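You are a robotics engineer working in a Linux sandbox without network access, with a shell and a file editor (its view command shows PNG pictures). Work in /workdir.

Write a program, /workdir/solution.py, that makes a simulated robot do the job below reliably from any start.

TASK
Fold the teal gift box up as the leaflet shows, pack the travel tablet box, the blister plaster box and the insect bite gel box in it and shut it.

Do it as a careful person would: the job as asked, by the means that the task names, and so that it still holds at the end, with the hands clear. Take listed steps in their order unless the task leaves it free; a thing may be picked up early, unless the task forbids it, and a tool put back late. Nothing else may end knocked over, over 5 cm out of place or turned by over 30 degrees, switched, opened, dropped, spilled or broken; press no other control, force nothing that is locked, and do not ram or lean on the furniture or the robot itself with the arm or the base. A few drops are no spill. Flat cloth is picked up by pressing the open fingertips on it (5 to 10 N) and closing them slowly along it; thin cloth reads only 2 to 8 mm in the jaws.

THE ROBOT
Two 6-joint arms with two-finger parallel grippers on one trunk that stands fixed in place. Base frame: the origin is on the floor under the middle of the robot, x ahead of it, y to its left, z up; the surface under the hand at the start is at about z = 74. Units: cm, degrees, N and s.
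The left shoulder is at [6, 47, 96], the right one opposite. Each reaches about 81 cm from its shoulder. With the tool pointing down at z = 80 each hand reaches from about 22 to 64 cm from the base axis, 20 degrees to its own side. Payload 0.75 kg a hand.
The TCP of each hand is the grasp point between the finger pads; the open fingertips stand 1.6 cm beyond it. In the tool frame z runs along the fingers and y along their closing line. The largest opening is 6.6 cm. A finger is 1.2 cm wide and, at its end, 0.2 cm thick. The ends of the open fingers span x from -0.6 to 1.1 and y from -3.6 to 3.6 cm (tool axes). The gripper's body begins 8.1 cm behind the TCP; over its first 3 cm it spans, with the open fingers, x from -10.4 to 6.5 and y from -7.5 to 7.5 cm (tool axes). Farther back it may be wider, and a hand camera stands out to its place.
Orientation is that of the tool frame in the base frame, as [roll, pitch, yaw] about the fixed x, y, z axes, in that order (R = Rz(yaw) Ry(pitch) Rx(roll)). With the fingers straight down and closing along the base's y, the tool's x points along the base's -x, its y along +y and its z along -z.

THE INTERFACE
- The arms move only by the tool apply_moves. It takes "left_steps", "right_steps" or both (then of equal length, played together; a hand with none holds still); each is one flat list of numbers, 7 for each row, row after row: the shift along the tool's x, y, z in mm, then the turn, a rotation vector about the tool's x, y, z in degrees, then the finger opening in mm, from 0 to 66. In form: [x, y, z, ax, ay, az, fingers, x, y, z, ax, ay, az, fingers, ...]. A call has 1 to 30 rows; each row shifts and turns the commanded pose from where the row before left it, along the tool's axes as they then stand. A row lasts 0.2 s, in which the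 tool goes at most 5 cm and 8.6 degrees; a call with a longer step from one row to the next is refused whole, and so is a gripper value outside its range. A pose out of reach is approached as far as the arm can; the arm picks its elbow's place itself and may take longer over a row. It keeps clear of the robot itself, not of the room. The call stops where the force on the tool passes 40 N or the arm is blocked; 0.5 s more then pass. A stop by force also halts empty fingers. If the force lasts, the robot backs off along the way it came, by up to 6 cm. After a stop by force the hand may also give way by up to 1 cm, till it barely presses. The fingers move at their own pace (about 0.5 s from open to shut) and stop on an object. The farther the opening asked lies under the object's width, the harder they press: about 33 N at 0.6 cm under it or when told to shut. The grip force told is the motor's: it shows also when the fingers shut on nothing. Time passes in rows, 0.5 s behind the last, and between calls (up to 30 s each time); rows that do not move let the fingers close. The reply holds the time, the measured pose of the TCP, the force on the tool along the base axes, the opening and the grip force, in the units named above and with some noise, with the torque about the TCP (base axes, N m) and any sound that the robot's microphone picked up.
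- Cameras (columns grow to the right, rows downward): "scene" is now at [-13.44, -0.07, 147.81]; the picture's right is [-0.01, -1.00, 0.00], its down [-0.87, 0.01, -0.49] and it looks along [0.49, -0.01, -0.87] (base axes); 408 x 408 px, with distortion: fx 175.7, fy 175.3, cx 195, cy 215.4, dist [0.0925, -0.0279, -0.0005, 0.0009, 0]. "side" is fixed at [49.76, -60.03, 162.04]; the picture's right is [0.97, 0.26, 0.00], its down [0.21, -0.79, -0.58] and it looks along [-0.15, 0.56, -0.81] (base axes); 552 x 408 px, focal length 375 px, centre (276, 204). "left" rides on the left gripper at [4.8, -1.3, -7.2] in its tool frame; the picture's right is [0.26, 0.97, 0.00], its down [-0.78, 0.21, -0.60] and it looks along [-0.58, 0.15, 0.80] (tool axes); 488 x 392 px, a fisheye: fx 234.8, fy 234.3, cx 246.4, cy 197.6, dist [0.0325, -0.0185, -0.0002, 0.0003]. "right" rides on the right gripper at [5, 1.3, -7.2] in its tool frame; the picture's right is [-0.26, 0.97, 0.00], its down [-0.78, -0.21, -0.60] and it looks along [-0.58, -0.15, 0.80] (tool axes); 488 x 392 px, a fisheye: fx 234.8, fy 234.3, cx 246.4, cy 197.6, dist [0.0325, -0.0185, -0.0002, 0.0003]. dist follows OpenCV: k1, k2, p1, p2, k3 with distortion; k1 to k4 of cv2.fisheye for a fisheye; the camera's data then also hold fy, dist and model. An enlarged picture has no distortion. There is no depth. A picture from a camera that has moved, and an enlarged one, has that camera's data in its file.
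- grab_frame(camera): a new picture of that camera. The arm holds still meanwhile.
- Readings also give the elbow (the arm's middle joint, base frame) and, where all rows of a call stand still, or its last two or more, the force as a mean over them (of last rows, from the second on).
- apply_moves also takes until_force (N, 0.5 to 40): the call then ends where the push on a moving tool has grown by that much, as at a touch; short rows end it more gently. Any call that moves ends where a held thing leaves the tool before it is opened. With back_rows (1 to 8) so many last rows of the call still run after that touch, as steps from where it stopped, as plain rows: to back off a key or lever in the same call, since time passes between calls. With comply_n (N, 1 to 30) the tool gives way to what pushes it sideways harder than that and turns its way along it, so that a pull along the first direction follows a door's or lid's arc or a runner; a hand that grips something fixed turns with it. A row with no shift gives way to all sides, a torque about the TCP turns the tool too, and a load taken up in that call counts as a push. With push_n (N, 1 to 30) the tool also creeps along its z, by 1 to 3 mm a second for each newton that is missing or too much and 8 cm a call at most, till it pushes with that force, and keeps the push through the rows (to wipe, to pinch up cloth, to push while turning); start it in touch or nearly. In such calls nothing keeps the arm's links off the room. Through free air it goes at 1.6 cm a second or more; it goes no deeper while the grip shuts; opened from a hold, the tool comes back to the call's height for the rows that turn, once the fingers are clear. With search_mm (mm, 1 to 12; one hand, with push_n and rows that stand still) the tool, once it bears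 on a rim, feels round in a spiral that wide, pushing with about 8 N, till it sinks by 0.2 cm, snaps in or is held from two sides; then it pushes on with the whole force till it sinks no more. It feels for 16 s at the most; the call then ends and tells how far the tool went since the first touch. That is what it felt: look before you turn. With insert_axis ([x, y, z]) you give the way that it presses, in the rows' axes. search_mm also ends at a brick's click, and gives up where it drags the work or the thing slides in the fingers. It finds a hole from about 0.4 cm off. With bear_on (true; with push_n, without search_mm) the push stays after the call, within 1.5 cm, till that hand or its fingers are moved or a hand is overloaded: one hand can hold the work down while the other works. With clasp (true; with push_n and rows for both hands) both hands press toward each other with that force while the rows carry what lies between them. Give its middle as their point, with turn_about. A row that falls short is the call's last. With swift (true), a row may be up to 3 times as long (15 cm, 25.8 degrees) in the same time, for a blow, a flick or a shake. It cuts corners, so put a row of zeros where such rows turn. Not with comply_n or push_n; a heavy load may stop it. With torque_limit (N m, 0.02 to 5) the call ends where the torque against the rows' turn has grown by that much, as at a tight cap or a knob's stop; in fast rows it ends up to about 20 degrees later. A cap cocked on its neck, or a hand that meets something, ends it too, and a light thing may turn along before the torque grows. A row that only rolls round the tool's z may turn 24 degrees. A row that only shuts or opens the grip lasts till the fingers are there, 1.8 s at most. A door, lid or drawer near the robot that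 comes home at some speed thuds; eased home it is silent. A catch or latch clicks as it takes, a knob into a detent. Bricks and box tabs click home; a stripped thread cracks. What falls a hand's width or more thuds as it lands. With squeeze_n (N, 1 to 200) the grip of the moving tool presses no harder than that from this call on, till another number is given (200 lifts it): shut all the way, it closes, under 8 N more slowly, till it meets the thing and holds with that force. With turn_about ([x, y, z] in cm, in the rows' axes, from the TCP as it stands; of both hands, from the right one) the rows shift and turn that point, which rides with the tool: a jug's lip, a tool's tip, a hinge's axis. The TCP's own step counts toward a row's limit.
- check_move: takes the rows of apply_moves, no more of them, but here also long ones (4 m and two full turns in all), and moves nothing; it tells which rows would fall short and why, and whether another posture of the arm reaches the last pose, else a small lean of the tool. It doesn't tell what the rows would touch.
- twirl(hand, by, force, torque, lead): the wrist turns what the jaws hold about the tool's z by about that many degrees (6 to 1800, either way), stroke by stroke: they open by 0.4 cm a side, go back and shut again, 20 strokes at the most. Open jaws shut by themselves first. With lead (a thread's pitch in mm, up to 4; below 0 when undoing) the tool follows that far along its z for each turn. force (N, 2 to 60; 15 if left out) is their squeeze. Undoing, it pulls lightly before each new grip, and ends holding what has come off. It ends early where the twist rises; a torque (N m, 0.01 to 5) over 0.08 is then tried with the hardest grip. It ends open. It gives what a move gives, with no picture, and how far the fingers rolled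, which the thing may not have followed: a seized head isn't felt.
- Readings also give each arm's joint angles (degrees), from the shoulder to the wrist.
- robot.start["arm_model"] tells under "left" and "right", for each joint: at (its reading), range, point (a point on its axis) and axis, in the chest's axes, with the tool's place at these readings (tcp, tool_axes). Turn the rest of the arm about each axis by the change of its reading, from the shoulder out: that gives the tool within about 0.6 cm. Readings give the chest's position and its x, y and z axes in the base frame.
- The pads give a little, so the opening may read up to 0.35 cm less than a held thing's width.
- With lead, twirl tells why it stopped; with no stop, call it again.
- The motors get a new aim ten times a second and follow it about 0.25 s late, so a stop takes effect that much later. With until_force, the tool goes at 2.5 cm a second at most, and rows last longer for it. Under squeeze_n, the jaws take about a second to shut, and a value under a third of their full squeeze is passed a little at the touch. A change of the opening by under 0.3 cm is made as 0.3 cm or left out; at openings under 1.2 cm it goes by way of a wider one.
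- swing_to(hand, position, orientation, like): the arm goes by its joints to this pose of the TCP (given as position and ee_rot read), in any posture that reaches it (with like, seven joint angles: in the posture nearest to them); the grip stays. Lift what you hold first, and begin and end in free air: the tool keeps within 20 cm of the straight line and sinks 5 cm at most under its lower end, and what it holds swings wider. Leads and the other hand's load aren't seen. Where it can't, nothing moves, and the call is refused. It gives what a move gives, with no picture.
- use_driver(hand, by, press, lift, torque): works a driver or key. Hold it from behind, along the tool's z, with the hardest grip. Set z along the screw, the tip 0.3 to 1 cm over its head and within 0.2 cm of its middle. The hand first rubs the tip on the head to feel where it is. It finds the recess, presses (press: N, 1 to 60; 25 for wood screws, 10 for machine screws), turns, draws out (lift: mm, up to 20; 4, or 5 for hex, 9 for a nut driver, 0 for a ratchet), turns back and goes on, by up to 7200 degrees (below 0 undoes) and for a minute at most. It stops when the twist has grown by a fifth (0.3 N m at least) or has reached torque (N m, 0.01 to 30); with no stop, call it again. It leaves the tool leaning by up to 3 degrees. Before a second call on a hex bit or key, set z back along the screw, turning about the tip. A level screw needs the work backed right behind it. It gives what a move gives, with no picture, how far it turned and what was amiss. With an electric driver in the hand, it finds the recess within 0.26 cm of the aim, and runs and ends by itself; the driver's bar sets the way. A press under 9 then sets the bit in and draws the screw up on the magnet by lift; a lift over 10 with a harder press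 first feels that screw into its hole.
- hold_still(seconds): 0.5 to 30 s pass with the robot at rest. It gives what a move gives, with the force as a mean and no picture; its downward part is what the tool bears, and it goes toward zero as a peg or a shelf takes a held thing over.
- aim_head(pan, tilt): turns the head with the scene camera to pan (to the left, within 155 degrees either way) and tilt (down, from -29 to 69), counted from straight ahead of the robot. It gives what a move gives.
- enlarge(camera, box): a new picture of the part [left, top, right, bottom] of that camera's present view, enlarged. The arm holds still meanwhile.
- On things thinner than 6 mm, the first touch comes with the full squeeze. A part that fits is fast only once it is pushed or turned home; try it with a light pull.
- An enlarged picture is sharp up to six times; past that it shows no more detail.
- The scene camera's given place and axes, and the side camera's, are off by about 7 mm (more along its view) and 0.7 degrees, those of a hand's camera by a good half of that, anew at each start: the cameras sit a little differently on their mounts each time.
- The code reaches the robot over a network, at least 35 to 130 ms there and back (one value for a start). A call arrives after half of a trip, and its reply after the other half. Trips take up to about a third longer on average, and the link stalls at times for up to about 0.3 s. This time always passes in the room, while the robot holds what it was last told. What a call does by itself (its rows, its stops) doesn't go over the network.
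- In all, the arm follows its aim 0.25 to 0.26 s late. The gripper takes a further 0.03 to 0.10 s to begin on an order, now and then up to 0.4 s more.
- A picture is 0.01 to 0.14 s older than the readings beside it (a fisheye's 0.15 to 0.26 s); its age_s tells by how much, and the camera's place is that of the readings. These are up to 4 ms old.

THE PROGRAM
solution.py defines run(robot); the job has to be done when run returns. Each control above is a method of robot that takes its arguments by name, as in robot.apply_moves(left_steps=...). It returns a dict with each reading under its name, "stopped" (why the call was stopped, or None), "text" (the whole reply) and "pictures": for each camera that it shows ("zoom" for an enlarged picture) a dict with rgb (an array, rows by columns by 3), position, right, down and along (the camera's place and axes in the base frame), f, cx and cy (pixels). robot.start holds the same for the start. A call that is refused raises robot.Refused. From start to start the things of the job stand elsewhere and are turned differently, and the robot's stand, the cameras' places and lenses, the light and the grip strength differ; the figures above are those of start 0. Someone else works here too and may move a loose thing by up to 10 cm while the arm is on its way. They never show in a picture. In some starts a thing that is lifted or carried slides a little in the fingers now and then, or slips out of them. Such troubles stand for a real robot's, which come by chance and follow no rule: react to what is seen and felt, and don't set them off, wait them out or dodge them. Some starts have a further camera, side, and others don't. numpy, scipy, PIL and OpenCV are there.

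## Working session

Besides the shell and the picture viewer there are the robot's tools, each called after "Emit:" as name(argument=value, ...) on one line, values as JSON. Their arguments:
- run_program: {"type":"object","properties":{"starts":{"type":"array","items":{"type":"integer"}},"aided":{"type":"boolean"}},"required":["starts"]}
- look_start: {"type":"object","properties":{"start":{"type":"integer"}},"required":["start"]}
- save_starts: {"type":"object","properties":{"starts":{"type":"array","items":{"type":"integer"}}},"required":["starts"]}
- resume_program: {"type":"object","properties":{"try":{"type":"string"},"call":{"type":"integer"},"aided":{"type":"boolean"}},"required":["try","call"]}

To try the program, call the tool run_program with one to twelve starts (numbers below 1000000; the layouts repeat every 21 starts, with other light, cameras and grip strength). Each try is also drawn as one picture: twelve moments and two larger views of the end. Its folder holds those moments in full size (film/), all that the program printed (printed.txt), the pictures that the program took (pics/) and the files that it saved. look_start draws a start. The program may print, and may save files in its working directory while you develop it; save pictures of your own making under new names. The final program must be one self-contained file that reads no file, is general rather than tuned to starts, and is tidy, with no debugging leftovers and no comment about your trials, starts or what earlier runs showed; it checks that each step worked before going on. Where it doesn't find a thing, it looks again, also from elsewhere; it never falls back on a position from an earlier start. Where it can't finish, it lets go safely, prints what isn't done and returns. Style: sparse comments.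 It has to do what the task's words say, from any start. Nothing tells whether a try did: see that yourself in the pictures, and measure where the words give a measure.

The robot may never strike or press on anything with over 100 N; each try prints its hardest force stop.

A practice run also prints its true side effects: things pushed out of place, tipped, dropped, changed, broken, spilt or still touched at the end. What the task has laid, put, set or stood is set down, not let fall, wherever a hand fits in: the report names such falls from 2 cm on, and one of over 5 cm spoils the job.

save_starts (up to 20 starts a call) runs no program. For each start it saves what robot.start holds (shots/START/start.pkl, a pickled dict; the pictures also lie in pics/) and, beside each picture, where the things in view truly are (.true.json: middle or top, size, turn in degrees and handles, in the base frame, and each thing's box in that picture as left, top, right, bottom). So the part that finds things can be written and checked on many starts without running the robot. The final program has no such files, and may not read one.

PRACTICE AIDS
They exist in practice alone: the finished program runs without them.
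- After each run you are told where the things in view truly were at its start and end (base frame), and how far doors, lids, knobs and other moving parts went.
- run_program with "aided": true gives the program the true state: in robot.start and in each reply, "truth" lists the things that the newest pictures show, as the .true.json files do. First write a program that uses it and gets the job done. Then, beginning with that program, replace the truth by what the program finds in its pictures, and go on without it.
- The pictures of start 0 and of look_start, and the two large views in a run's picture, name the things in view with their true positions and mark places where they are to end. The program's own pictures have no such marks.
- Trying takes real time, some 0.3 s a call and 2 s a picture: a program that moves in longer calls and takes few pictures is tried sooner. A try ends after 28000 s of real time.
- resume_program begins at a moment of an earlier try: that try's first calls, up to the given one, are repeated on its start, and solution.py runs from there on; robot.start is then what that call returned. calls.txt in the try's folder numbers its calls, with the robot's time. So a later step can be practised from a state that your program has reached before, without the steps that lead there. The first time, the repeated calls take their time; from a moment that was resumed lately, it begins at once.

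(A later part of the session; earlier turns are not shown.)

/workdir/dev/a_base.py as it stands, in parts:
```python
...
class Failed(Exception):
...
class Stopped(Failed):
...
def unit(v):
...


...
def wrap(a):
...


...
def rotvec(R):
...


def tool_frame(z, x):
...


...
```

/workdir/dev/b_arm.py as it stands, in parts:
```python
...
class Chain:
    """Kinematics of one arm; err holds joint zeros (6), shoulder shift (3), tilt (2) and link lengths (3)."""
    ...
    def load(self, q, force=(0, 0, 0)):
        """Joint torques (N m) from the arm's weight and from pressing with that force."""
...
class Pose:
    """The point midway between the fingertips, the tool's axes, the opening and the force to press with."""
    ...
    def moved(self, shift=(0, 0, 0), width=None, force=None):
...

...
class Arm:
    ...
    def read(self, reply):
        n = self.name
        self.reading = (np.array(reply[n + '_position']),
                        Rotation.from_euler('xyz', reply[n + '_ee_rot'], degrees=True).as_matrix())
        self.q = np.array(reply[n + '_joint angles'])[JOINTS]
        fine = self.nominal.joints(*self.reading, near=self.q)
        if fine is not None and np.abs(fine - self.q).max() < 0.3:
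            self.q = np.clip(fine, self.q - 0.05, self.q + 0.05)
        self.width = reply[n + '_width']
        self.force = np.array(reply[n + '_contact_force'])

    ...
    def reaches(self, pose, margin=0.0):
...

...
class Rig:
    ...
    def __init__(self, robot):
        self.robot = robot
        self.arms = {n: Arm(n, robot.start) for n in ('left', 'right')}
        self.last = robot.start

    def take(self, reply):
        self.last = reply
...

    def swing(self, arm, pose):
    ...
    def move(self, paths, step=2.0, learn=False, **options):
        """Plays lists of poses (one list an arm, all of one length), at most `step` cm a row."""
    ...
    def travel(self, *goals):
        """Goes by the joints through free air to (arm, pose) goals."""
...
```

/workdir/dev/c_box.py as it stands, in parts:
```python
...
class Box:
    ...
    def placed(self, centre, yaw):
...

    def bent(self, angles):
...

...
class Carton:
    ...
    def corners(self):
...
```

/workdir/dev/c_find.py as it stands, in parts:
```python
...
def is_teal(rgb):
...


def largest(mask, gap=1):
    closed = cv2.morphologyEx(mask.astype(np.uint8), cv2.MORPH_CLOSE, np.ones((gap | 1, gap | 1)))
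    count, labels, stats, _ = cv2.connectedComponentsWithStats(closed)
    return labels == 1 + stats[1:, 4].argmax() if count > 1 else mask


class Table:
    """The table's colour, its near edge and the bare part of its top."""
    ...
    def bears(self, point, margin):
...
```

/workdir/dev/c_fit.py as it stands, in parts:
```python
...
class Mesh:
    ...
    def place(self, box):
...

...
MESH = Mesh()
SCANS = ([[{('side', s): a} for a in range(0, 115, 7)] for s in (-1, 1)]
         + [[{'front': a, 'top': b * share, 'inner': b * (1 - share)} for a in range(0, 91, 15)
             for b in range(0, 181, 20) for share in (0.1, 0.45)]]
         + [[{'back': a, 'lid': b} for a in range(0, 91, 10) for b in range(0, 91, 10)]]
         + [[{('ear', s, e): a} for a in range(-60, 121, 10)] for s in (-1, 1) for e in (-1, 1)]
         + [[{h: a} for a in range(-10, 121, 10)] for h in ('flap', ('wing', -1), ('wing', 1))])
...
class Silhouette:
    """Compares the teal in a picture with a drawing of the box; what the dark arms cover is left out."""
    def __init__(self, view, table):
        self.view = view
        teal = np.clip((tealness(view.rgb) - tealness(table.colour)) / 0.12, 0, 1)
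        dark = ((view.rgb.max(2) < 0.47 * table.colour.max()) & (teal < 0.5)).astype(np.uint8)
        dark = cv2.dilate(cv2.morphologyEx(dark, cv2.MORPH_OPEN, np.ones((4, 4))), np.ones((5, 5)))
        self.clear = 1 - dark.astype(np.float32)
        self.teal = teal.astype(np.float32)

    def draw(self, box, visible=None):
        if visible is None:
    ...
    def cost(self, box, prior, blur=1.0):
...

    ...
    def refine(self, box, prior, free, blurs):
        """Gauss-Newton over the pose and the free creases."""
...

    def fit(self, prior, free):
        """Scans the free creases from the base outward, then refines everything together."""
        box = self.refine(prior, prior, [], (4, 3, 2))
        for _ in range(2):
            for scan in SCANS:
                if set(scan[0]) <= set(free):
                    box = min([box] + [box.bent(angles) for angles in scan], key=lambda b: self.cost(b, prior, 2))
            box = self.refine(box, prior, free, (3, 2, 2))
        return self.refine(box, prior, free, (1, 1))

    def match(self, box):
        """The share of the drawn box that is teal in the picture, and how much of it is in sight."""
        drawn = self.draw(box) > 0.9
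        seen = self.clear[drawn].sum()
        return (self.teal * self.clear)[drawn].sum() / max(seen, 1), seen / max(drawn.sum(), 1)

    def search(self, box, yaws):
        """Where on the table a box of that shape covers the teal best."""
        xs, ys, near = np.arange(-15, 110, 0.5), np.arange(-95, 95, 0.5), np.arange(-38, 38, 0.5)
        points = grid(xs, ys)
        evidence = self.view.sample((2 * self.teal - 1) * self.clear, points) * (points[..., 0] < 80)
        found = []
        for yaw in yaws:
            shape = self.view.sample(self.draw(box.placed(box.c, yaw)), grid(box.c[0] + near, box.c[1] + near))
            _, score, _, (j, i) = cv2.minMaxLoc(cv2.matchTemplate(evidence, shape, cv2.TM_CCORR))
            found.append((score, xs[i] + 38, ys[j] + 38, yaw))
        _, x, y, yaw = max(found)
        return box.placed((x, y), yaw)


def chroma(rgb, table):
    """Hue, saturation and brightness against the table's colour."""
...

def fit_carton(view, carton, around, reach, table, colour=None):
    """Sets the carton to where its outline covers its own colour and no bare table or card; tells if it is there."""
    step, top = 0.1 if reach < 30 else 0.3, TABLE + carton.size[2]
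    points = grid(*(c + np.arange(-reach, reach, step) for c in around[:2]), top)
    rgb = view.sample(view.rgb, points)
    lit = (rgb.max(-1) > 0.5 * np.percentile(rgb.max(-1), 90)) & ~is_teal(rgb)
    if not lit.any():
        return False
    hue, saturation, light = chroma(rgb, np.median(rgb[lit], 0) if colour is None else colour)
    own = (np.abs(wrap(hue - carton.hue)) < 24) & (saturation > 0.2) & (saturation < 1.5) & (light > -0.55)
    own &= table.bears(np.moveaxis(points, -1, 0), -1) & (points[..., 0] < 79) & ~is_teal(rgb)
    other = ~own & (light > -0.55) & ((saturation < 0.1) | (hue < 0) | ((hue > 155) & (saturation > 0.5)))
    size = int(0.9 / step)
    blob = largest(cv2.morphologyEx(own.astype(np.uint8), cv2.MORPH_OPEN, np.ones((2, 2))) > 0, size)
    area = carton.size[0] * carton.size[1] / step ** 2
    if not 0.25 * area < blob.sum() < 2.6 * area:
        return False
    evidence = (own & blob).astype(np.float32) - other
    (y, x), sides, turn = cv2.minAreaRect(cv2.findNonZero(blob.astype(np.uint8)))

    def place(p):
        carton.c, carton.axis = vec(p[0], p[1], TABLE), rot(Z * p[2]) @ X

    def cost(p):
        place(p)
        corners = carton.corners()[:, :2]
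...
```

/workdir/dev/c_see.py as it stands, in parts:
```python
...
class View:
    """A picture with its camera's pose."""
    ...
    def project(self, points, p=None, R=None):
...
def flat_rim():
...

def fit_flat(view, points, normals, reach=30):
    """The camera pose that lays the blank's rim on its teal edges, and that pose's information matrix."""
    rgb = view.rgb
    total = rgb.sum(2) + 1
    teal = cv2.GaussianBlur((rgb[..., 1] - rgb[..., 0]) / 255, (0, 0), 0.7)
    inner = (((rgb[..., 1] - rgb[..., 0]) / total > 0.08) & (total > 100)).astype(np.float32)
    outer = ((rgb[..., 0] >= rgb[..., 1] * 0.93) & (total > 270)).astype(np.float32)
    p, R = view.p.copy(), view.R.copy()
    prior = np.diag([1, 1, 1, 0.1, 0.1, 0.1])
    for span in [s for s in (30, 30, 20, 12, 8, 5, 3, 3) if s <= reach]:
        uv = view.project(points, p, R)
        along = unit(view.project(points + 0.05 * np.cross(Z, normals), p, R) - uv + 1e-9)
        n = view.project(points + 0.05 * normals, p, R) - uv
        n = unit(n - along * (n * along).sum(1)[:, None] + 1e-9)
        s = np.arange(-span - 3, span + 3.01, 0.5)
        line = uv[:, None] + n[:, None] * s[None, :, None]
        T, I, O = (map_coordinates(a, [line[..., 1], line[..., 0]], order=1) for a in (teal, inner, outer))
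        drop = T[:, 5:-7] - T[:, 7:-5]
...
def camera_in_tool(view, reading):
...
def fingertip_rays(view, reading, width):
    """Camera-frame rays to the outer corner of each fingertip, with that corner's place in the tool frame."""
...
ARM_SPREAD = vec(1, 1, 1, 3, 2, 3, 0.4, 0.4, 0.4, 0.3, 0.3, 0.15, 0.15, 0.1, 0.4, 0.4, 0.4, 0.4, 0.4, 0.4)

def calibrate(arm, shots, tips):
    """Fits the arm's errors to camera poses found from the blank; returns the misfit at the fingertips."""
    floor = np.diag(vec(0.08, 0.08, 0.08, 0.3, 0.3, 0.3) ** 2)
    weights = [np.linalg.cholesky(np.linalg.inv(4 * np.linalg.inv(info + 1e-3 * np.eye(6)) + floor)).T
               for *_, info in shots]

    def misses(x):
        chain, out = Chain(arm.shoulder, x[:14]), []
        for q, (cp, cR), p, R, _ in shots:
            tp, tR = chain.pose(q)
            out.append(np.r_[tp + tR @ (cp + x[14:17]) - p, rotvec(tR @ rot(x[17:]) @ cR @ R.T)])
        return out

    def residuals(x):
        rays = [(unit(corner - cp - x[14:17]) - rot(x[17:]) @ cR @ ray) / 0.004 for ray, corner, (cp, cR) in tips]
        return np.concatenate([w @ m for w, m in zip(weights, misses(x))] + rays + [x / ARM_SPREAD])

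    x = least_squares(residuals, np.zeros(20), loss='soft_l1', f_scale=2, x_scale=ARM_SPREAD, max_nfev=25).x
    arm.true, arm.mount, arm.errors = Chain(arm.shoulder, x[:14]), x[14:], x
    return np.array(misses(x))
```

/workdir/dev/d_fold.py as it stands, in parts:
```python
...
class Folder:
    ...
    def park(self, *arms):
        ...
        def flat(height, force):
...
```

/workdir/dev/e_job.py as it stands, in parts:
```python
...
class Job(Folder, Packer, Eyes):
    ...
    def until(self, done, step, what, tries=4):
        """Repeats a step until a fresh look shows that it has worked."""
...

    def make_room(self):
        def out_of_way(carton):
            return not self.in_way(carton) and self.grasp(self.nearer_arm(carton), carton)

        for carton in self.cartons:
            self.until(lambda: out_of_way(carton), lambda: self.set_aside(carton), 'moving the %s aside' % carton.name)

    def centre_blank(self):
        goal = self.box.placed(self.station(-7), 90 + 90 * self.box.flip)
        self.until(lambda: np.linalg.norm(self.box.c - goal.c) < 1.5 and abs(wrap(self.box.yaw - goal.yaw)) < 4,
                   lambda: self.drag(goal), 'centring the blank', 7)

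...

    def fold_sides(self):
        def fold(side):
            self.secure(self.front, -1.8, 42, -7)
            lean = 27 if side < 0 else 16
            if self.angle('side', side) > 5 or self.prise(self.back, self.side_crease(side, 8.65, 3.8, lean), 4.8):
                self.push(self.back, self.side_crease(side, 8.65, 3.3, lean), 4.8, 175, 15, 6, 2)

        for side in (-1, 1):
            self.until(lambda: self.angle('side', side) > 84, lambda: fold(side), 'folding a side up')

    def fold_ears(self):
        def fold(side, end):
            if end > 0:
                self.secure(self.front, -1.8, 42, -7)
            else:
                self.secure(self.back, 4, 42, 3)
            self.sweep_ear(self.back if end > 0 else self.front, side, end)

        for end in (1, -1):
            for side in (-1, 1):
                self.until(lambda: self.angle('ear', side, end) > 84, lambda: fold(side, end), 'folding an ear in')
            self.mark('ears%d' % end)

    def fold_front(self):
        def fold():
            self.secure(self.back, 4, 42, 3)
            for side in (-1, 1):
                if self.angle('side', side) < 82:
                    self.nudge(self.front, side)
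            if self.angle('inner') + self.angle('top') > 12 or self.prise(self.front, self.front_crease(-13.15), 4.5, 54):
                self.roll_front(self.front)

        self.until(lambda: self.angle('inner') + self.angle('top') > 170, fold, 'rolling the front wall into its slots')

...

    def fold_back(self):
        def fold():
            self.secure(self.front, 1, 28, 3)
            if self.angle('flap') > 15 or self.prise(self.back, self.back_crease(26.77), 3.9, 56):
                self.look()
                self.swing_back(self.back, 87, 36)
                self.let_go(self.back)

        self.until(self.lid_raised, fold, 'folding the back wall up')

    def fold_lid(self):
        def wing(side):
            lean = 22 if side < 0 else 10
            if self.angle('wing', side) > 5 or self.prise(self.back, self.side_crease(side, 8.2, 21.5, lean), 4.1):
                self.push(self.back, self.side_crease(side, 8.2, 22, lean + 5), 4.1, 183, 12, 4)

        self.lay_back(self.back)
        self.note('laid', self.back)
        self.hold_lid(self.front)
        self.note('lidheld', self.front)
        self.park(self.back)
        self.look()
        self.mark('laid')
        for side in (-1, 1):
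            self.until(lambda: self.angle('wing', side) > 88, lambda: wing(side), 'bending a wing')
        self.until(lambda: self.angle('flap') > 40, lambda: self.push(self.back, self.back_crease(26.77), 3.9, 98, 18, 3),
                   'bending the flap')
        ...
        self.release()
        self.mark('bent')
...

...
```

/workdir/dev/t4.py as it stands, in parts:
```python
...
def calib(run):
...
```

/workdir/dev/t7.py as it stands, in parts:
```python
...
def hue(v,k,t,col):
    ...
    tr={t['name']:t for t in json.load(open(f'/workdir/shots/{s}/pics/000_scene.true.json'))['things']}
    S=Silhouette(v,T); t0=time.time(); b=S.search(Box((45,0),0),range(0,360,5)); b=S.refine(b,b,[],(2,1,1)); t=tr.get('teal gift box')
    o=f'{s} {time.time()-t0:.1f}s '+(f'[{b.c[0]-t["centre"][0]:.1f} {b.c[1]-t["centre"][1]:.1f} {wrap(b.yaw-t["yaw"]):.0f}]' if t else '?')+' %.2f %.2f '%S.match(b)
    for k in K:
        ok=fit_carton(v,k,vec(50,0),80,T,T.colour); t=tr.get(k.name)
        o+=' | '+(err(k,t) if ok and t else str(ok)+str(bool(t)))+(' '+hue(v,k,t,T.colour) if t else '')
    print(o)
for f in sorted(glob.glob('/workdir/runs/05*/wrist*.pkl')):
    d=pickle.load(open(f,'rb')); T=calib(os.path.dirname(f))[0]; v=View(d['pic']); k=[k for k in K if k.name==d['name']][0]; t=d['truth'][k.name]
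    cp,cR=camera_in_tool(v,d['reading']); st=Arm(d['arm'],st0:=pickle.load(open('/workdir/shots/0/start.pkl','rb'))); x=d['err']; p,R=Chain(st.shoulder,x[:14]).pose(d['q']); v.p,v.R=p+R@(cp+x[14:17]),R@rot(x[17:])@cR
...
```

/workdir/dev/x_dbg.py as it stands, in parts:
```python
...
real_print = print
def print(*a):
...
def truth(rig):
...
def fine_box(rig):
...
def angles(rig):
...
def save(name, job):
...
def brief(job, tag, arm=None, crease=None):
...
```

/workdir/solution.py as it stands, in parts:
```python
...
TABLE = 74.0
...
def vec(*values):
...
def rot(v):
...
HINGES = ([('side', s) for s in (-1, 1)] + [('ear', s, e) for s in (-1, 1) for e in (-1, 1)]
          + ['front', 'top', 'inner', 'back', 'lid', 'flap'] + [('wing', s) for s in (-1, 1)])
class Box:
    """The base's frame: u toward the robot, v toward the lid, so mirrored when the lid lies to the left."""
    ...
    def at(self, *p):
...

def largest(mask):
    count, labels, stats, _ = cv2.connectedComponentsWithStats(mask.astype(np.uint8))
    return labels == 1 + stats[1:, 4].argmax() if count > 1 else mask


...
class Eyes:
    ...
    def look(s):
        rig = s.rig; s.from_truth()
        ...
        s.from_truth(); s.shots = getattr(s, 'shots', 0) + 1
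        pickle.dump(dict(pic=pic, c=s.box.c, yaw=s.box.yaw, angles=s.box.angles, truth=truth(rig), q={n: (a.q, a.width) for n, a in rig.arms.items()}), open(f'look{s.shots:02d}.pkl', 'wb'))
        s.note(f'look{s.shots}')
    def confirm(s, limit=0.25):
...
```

```bash
cd /workdir && cp -r dev dev_bak_057 && python3 - <<'EOF'
s=open('dev/c_fit.py').read()
a=s.index("    def fit(self, prior, free):"); b=s.index("    def search(")
s=s[:a]+'''    def fit(self, prior, free):
        """Scans the free creases from the base outward and refines everything together, by turns."""
        box = prior
        for blurs in ((8, 5, 3, 3), (3, 2, 2, 1, 1)):
            for scan in SCANS:
                if set(scan[0]) <= set(free):
                    box = min([box] + [box.bent(angles) for angles in scan], key=lambda b: self.cost(b, prior, 2))
            box = self.refine(box, prior, free, blurs)
        return box

    def fault(self, box):
        """How much teal the drawing misses and how much bare table it covers, as a share of the teal that it covers."""
        drawn = self.draw(box) > 0.5
        near = cv2.dilate(drawn.astype(np.uint8), np.ones((25, 25))) > 0
        wrong = ((self.teal > 0.9) & near & ~drawn) | (self.bare & drawn)
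        wrong = cv2.morphologyEx((wrong * self.clear).astype(np.uint8), cv2.MORPH_OPEN, np.ones((3, 3)))
        return (wrong.sum() + 1) / ((self.teal * self.clear)[drawn].sum() + 1)

'''+s[b:]
s=s.replace('''        self.teal = teal.astype(np.float32)
''','''        self.teal = teal.astype(np.float32)
        self.bare = chroma(view.rgb, table.colour)[1] < 0.08
''')
a=s.index("    own = (np.abs(wrap(hue"); b=s.index("    evidence = (own & blob)")
s=s[:a]+'''    own = (np.abs(wrap(hue - carton.hue)) < 24) & (saturation > 0.11) & (saturation < 1.5) & (light > -0.55)
    own &= table.bears(np.moveaxis(points, -1, 0), 0.5) & (points[..., 0] < 78) & ~is_teal(rgb)
    size, area = int(0.9 / step), carton.size[0] * carton.size[1] / step ** 2
    strength = cv2.blur(saturation * own * (light > -0.15), (3 * size, 3 * size))
    own &= saturation > 0.55 * strength.max()
    other = ~own & (light > -0.55) & ((saturation < 0.1) | (hue < 0) | ((hue > 155) & (saturation > 0.5)))
    labels = cv2.connectedComponents(cv2.morphologyEx(own.astype(np.uint8), cv2.MORPH_CLOSE, np.ones((size, size))))[1]
    blob = (labels == labels.flat[(strength * own).argmax()]) & (labels > 0)
    if strength.max() < 0.1 or not 0.25 * area < blob.sum() < 3 * area:
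        return False
'''+s[b:]
open('dev/c_fit.py','w').write(s)
s=open('dev/c_find.py').read()
s=s.replace('''def largest(mask, gap=1):
    closed = cv2.morphologyEx(mask.astype(np.uint8), cv2.MORPH_CLOSE, np.ones((gap | 1, gap | 1)))
    count, labels, stats, _ = cv2.connectedComponentsWithStats(closed)
''','''def largest(mask):
    count, labels, stats, _ = cv2.connectedComponentsWithStats(mask.astype(np.uint8))
''')
open('dev/c_find.py','w').write(s)

s=open('dev/c_see.py').read()
s=s.replace("def fit_flat(view, points, normals, reach=30):","def fit_flat(view, box, reach, spread):")
s=s.replace("""    rgb = view.rgb
    total = rgb.sum(2) + 1
    teal = cv2""","""    points, normals = flat_rim()
    points, normals, rgb = points @ box.A.T + box.c, normals @ box.A.T, view.rgb
    total = rgb.sum(2) + 1
    teal = cv2""")
s=s.replace("prior = np.diag([1, 1, 1, 0.1, 0.1, 0.1])","prior = np.diag(np.repeat(spread, 3) ** -2.0)")
s=s.replace("(30, 30, 20, 12, 8, 5, 3, 3)","(45, 30, 30, 20, 12, 8, 5, 3, 3)")
a=s.index("def calibrate(")
s=s[:a]+'''def calibrate(shots, tips, centre):
    """Fits both arms' errors to camera poses found from the blank; returns the shift and turn that its place needs."""
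    floor = np.diag(vec(0.08, 0.08, 0.08, 0.3, 0.3, 0.3) ** 2)
    weights = {arm: [np.linalg.cholesky(np.linalg.inv(4 * np.linalg.inv(info + 1e-3 * np.eye(6)) + floor)).T
                     for *_, info in found] for arm, found in shots.items()}
    spread = np.r_[ARM_SPREAD, ARM_SPREAD, 1.2, 1.2, 0.8]

    def residuals(errors):
        shift, turn, out = vec(*errors[40:42], 0), rot(Z * errors[42]), [errors / spread]
        for arm, x in zip(shots, (errors[:20], errors[20:40])):
            chain, mount = Chain(arm.shoulder, x[:14]), rot(x[17:])
            for weight, (q, (cp, cR), p, R, _) in zip(weights[arm], shots[arm]):
                tp, tR = chain.pose(q)
                out.append(weight @ np.r_[tp + tR @ (cp + x[14:17]) - centre - shift - turn @ (p - centre),
                                          rotvec(tR @ mount @ cR @ (turn @ R).T)])
            out += [(unit(corner - cp - x[14:17]) - mount @ cR @ ray) / 0.004 for ray, corner, (cp, cR) in tips[arm]]
        return np.concatenate(out)

    errors = least_squares(residuals, np.zeros(43), loss='soft_l1', f_scale=2, x_scale=spread, max_nfev=25).x
    for arm, x in zip(shots, (errors[:20], errors[20:40])):
        arm.true, arm.mount = Chain(arm.shoulder, x[:14]), x[14:]
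        arm.aim = arm.pose()
    return vec(*errors[40:42], 0), errors[42]
'''
open('dev/c_see.py','w').write(s)
EOF
cat > dev/c_eyes.py <<'EOF'
# ---------------------------------------------------------------- looking

SURVEY = [(0, 10, 16, 0, 15, 0), (-6, 8, 10, 15, 0, -60), (2, 6, 9, 0, 35, -100), (2, 2, 10, 20, 40, -40),
          (-4, 0, 9, 10, 25, 50), (0, 8, 12, -5, 10, 90)]


def within_reach(arm, pose, margin):
    for _ in range(40):
        if arm.reaches(pose, margin):
            break
        pose = pose.moved(0.5 * unit((arm.shoulder - pose.tip) * [1, 1, 0]))
    return pose


class Eyes:
    """Finds the things and keeps track of them."""

    def scene(self, points=None, margin=0):
        """A picture from the head, enlarged round those points, with the camera's mounting error taken out."""
        if points is None:
            view = self.whole = View(self.rig.look('scene'))
        else:
            uv = self.whole.project(np.vstack([points + margin * d for d in (X, -X, Y, -Y)]))
            size = min(self.whole.rgb.shape[:2])
            half = np.clip(np.ptp(uv, axis=0).max() / 2, size / 12, size / 2)
            middle = np.clip((uv.min(0) + uv.max(0)) / 2, half, np.array(self.whole.rgb.shape[1::-1]) - half)
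            view = View(self.rig.enlarge('scene', np.r_[middle - half, middle + half]))
        view.p, view.R = view.p + self.head_shift, self.head_turn @ view.R
        return view

    def wrist(self, arm):
        view = View(self.rig.look(arm.name))
        (cp, cR), (p, R) = camera_in_tool(view, arm.reading), arm.true.pose(arm.q)
        view.p, view.R = p + R @ (cp + arm.mount[:3]), R @ rot(arm.mount[3:]) @ cR
        return view

    def box_view(self):
        return self.scene(np.vstack([MESH.place(self.box)[0], self.box.at(0, -12, 0), self.box.at(0, 27, 9)]), 4)

    def look(self):
        """Finds the box anew, with the angles of the creases that are free to move."""
        for attempt in range(5):
            picture = Silhouette(self.box_view(), self.table)
            box = picture.fit(self.box, self.free)
            if picture.fault(box) > 0.005:
                other = picture.fit(picture.search(self.box, self.box.yaw + np.arange(-15, 16, 5)), self.free)
                box = min(box, other, key=lambda b: picture.cost(b, self.box))
            self.seen(picture, box)
            if picture.fault(box) < 0.04:
                moved, self.box = np.linalg.norm(box.c - self.box.c), box
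                if moved < 4:
                    return
                continue
            if attempt:
                self.holder = None
                self.park(*self.rig.arms.values(), shift=vec(-3, 0, 3) * (attempt - 1))
            self.box = Silhouette(self.scene(), self.table).search(self.box, self.box.yaw + np.arange(-180, 180, 5))
        raise Failed('finding the gift box')

    def confirm(self, limit=0.35):
        old = self.box
        self.look()
        if np.linalg.norm(old.c - self.box.c) > limit or abs(wrap(old.yaw - self.box.yaw)) > 4 * limit:
            raise Stopped('the box has moved')

    def overviews(self):
        """Pictures of the table from one place after another."""
        yield self.scene(), self.table.colour
        if 'side' in self.rig.cameras:
            yield View(self.rig.look('side')), None
        for arm in self.rig.arms.values():
            for x, y in ((38, 38), (48, 28), (40, 10)):
                pose = Pose(vec(x, y * np.sign(arm.shoulder[1]), TABLE + 24), arm.park.R, 6.6)
                self.rig.travel((arm, within_reach(arm, pose, 3)))
                yield self.wrist(arm), None
            self.park(arm)

    def find(self, carton):
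        def close_up():
            return fit_carton(self.scene(carton.corners(), 9), carton, carton.c, 16, self.table, self.table.colour)

        if carton.c is not None and close_up():
            return
        for view, colour in self.overviews():
            if fit_carton(view, carton, vec(50, 0), 80, self.table, colour):
                self.park(*self.rig.arms.values())
                close_up()
                return
        raise Failed('finding the ' + carton.name)

    def confirm_carton(self, arm, carton):
        old = carton.c
        if not fit_carton(self.wrist(arm), carton, old, 12, self.table) or np.linalg.norm(old - carton.c) > 2:
            raise Stopped('the %s has moved' % carton.name)

    def survey(self, arm):
        """Pictures of the blank from that hand, each with the camera pose that it shows."""
        side, shots, tips, mount = np.sign(arm.shoulder[1]), [], [], None
        for dx, dy, height, tilt_x, tilt_y, turn in SURVEY:
            down = vec(np.tan(np.radians(tilt_x)), -side * np.tan(np.radians(tilt_y)), -1)
            pose = Pose(self.box.at(0, 4, height) + [dx, side * (dy + 3), 0], tool_frame(down, rot(Z * turn * side) @ -X), 6.6)
            self.rig.travel((arm, within_reach(arm, pose, 3)))
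            view = View(self.rig.look(arm.name))
            camera = camera_in_tool(view, arm.reading)
            tips += [(*ray, camera) for ray in fingertip_rays(view, arm.reading, arm.width)]
            found = fit_flat(view, self.box, 45, (1.5, 3))
            if found:
                shots.append((arm.q, camera, *found))
        self.park(arm)
        return shots, tips

    def setup(self):
        """Finds the table and the blank, and measures the errors of the arms and the head against the blank."""
        rig = self.rig
        self.table = Table(View(rig.last['pictures']['scene']))
        for arm, end in zip(rig.arms.values(), self.table.ends[::-1]):
            y = np.sign(arm.shoulder[1]) * np.clip(abs(end) - 8, 33, 43)
            arm.park = Pose(vec(36, y, TABLE + 22), tool_frame(-Z, -X), 6.6)
            rig.swing(arm, arm.park)
        self.table = Table(self.scene())
        self.box = Silhouette(self.whole, self.table).search(Box((45, 0), 0), range(0, 360, 5))
        self.look()
        shots, tips = {}, {}
        for arm in rig.arms.values():
            def survey():
                shots[arm], tips[arm] = [], []
                found = self.survey(arm)
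                self.confirm()
                shots[arm], tips[arm] = found

            self.until(lambda: len(shots.get(arm, ())) >= 4, survey, 'measuring the %s arm' % arm.name, look=lambda: None)
        view = self.box_view()
        seen = Silhouette(view, self.table).fit(self.box, [])
        shift, turn = calibrate(shots, tips, seen.c)
        self.box = seen.placed(seen.c + shift, seen.yaw + turn)
        found = fit_flat(view, self.box, 30, (0.7, 0.6))
        if not found:
            raise Failed('measuring the head camera')
        self.head_shift, self.head_turn = found[0] - view.p, found[1] @ view.R.T
        self.table = Table(self.scene())
        self.front, self.back = list(rig.arms.values())[::self.box.flip]
        self.calibrated(shift, turn, shots, tips)
        self.look()
EOF
cat > dev/x_eyes.py <<'EOF'
NAME={'front':'FW','top':'WT','inner':'IW','back':'BW','lid':'LID','flap':'FL','tilt':'T'}
def nm(h): return NAME.get(h) or h[0][0]+''.join('-+'[x>0] for x in h[1:])
class Debug:
    def note(s, tag, *a): brief(s, tag, *a)
    def mark(s, name): save(name, s)
    def seen(s, picture, box):
        rig = s.rig; s.shots = getattr(s, 'shots', 0) + 1; T = truth(rig); tr = true_angles(rig, box.flip)
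        pickle.dump(dict(pic=picture.view.pic, p=picture.view.p, R=picture.view.R, colour=s.table.colour, free=s.free, prior=(s.box.c, s.box.yaw, s.box.angles), got=(box.c, box.yaw, box.angles), true=tr, truth=T), open(f'look{s.shots:02d}.pkl', 'wb'))
        o = ' '.join(f'{nm(h)}={box.angles[h]:.0f}' + (f'/{tr[h]:.0f}' if h in tr and abs(tr[h] - box.angles[h]) > 2 else '') for h in HINGES
                     if abs(box.angles[h] - s.box.angles[h]) > 3 or abs(tr.get(h, box.angles[h]) - box.angles[h]) > 4)
        if 'teal gift box' in T:
            c, yaw = fine_box(rig); d = box.A.T @ (c - box.c)
            if np.abs(d).max() > 0.25 or abs(wrap(yaw - box.yaw)) > 0.8: o += f' ERR[{d[0]:.1f} {d[1]:.1f} {wrap(yaw - box.yaw):.1f}]'
        d = box.A.T @ (box.c - s.box.c)
        if np.abs(d).max() > 0.3 or abs(wrap(box.yaw - s.box.yaw)) > 1: o += f' mv[{d[0]:.1f} {d[1]:.1f} {wrap(box.yaw - s.box.yaw):.1f}]'
        f = picture.fault(box); print(f'look{s.shots}', o, f'fault {f:.3f}' if f > 0.003 else '')
    def calibrated(s, shift, turn, shots, tips):
        print('cal', shift, round(turn, 2), [len(x) for x in shots.values()], [len(x) for x in tips.values()], s.head_shift, rotvec(s.head_turn), 'edge', s.table.edge, s.table.ends)
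def true_angles(rig, flip):
    A = angles(rig); out = {}
    for k, n in (('FW', 'front'), ('WT', 'top'), ('IW', 'inner'), ('BW', 'back'), ('LID', 'lid'), ('FL', 'flap')):
        if k in A: out[n] = A[k]
    for l, side in (('l', -flip), ('r', flip)):
        for k, n in ((l.upper() + 'S', ('side', side)), (l + 'fe', ('ear', side, -1)), (l + 'be', ('ear', side, 1)), (l + 'w', ('wing', side))):
            if k in A: out[n] = A[k]
    return out
STEPS = ['setup', 'make_room', 'centre_blank', 'fold_sides', 'fold_ears', 'fold_front', 'fold_back', 'fold_lid', 'pack', 'shut']
def run_from(job, first, last='shut'):
    try:
        for name in STEPS[STEPS.index(first):STEPS.index(last) + 1]:
            print('==', name); getattr(job, name)(); job.mark(name)
    except Exception:
        print(traceback.format_exc()); real_print(name, traceback.format_exc().split('\n')[-2])
    real_print({nm(k): round(v) for k, v in job.box.angles.items()}, 'calls', job.rig.robot.n)
EOF
python3 - <<'EOF'
s=open('/workdir/dev/b_arm.py').read()
s=s.replace("""        self.last = robot.start
""","""        self.last = robot.start
        self.cameras = list(robot.start['pictures'])
""",1)
s+='''
    def enlarge(self, camera, box):
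        return self.take(self.robot.enlarge(camera=camera, box=[int(x) for x in box]))['pictures']['zoom']
'''
s=s.replace("""        self.width = reply[n + '_width']
""","""        self.width, self.grip = reply[n + '_width'], reply[n + '_gripper_force']
""")
open('/workdir/dev/b_arm.py','w').write(s)
s=open('/workdir/dev/t7.py').read().replace("' %.2f %.2f '%S.match(b)","' %.3f '%S.fault(b)").replace("+(' '+hue(v,k,t,T.colour) if t else '')","").replace("T=calib(os.path.dirname(f))[0]","T=Table(View(pickle.load(open('/workdir/shots/'+f.split('start')[1].split('/')[0]+'/start.pkl','rb'))['pictures']['scene']))")
open('/workdir/dev/t7.py','w').write(s)
EOF
python3 dev/t7.py | cut -c1-100 | paste - - 
```

```text
0 0.3s [-1.8 0.0 0] 0.000  | (-3.1 -1.1 5) | (-3.3 -2.2 3) | (-1.0 0.8 -1)	1 0.3s [0.4 -0.7 -0] 0.000  | (0.6 0.1 3) | (0.8 0.2 10) | (0.8 -1.2 -1)
2 0.2s [0.2 -0.6 1] 0.000  | (0.3 -0.8 1) | (0.6 -0.2 3) | (1.2 -1.0 3)	3 0.3s [-0.5 0.4 1] 0.000  | (-0.8 0.3 1) | (-1.2 -0.1 1) | (-0.1 0.2 2)
4 0.3s [-0.0 -0.2 2] 0.000  | (-0.4 -0.3 -6) | (2.0 -0.6 -33) | (1.0 -0.5 1)	5 0.3s [0.7 -0.1 -0] 0.000  | (0.5 -0.7 2) | (0.5 -0.2 1) | (1.0 0.2 1)
6 0.2s [-0.6 0.1 -0] 0.000  | (-0.4 -0.2 -2) | (-1.1 0.2 0) | (-0.6 0.1 2)	7 0.2s [-0.5 0.3 1] 0.000  | (-1.0 -0.1 0) | (-1.4 0.3 3) | (-0.0 0.9 6)
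8 0.3s [0.3 0.2 1] 0.000  | (-0.1 0.3 0) | (-0.7 -0.3 4) | (1.1 -0.2 3)	9 0.2s [-0.0 0.1 -0] 0.000  | (-0.3 0.3 1) | (0.3 -0.2 0) | (0.7 -0.5 1)
10 0.2s [0.7 0.9 0] 0.012  | (1.0 0.4 0) | (0.6 0.5 5) | (1.0 1.4 3)	11 0.3s [1.8 -1.2 1] 0.000  | (1.5 -1.4 -2) | (1.7 -1.0 -4) | (2.8 -1.7 3)
12 0.3s [-2.2 0.1 0] 0.000  | (-2.7 -0.4 8) | (-3.1 -0.6 -4) | (-2.3 0.6 0)	13 0.3s [-0.0 -0.5 1] 0.000  | (0.0 -0.8 -2) | (0.3 -1.1 -0) | (-0.2 -0.6 -2)
14 0.3s [0.4 0.1 1] 0.050  | (0.2 -0.3 1) | (0.2 -0.3 8) | (0.9 -0.0 0)	15 0.2s [-0.0 0.7 0] 0.000  | (0.3 1.1 -1) | (0.1 0.9 3) | (0.3 0.4 3)
16 0.3s [-1.7 0.6 -0] 0.000  | (-1.7 0.3 -0) | (-0.3 2.3 69) | (-1.4 0.7 4)	17 0.2s [-1.0 0.7 0] 0.000  | (-1.1 0.1 -4) | (-1.0 0.2 1) | (-0.9 1.2 3)
18 0.3s [0.9 0.8 -0] 0.000  | (1.0 0.6 -2) | (1.2 0.7 1) | (1.6 0.3 1)	19 0.3s [1.4 0.9 1] 0.000  | (1.5 1.0 -1) | (1.0 1.4 1) | (1.8 0.1 1)
20 0.2s [-0.1 0.0 1] 0.000  | (-0.1 -0.2 5) | (-0.6 -0.2 8) | (0.8 0.1 2)	21 0.2s [0.2 -0.4 1] 0.000  | (0.5 -0.5 8) | (0.4 -0.5 -4) | (0.6 -1.1 -1)
22 0.3s [0.1 1.2 0] 0.000  | (-0.1 1.3 3) | (0.1 1.5 3) | (0.8 1.5 1)	31 0.3s [0.9 -0.8 0] 0.012  | (0.9 -0.6 -2) | (1.2 -0.3 2) | (1.2 -1.5 3)
38 0.3s [0.7 -0.5 0] 0.000  | (0.6 0.2 -2) | (0.9 0.1 1) | (1.4 -0.8 1)	050_start2/wrist01.pkl travel (0.3 0.4 -0) 0.02
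050_start2/wrist02.pkl insect (0.0 0.2 -1) 0.03	053_start2/wrist03.pkl travel (-0.4 -0.1 1) 0.02
053_start2/wrist04.pkl bliste (-0.3 -0.1 -0) 0.02	053_start2/wrist05.pkl insect (0.1 0.1 0) 0.02
057_start0/wrist01.pkl travel (0.1 -0.1 0) 0.02	057_start0/wrist02.pkl insect (-0.1 0.0 0) 0.02
057_start0/wrist03.pkl insect (-0.1 0.1 -0) 0.02	057_start0/wrist04.pkl insect (-0.1 0.1 -0) 0.02
057_start0/wrist05.pkl insect (-0.1 0.0 0) 0.02	057_start11/wrist01.pkl travel (-0.1 -0.3 1) 0.02
057_start11/wrist02.pkl bliste (-0.1 -0.3 0) 0.02	057_start11/wrist03.pkl insect (0.2 -0.0 -1) 0.02
057_start4/wrist01.pkl travel (0.3 0.2 1) 0.02	057_start4/wrist02.pkl bliste (0.2 0.0 1) 0.02
057_start4/wrist03.pkl bliste (0.1 -0.3 0) 0.02	057_start4/wrist04.pkl insect (0.1 0.2 -0) 0.02
```

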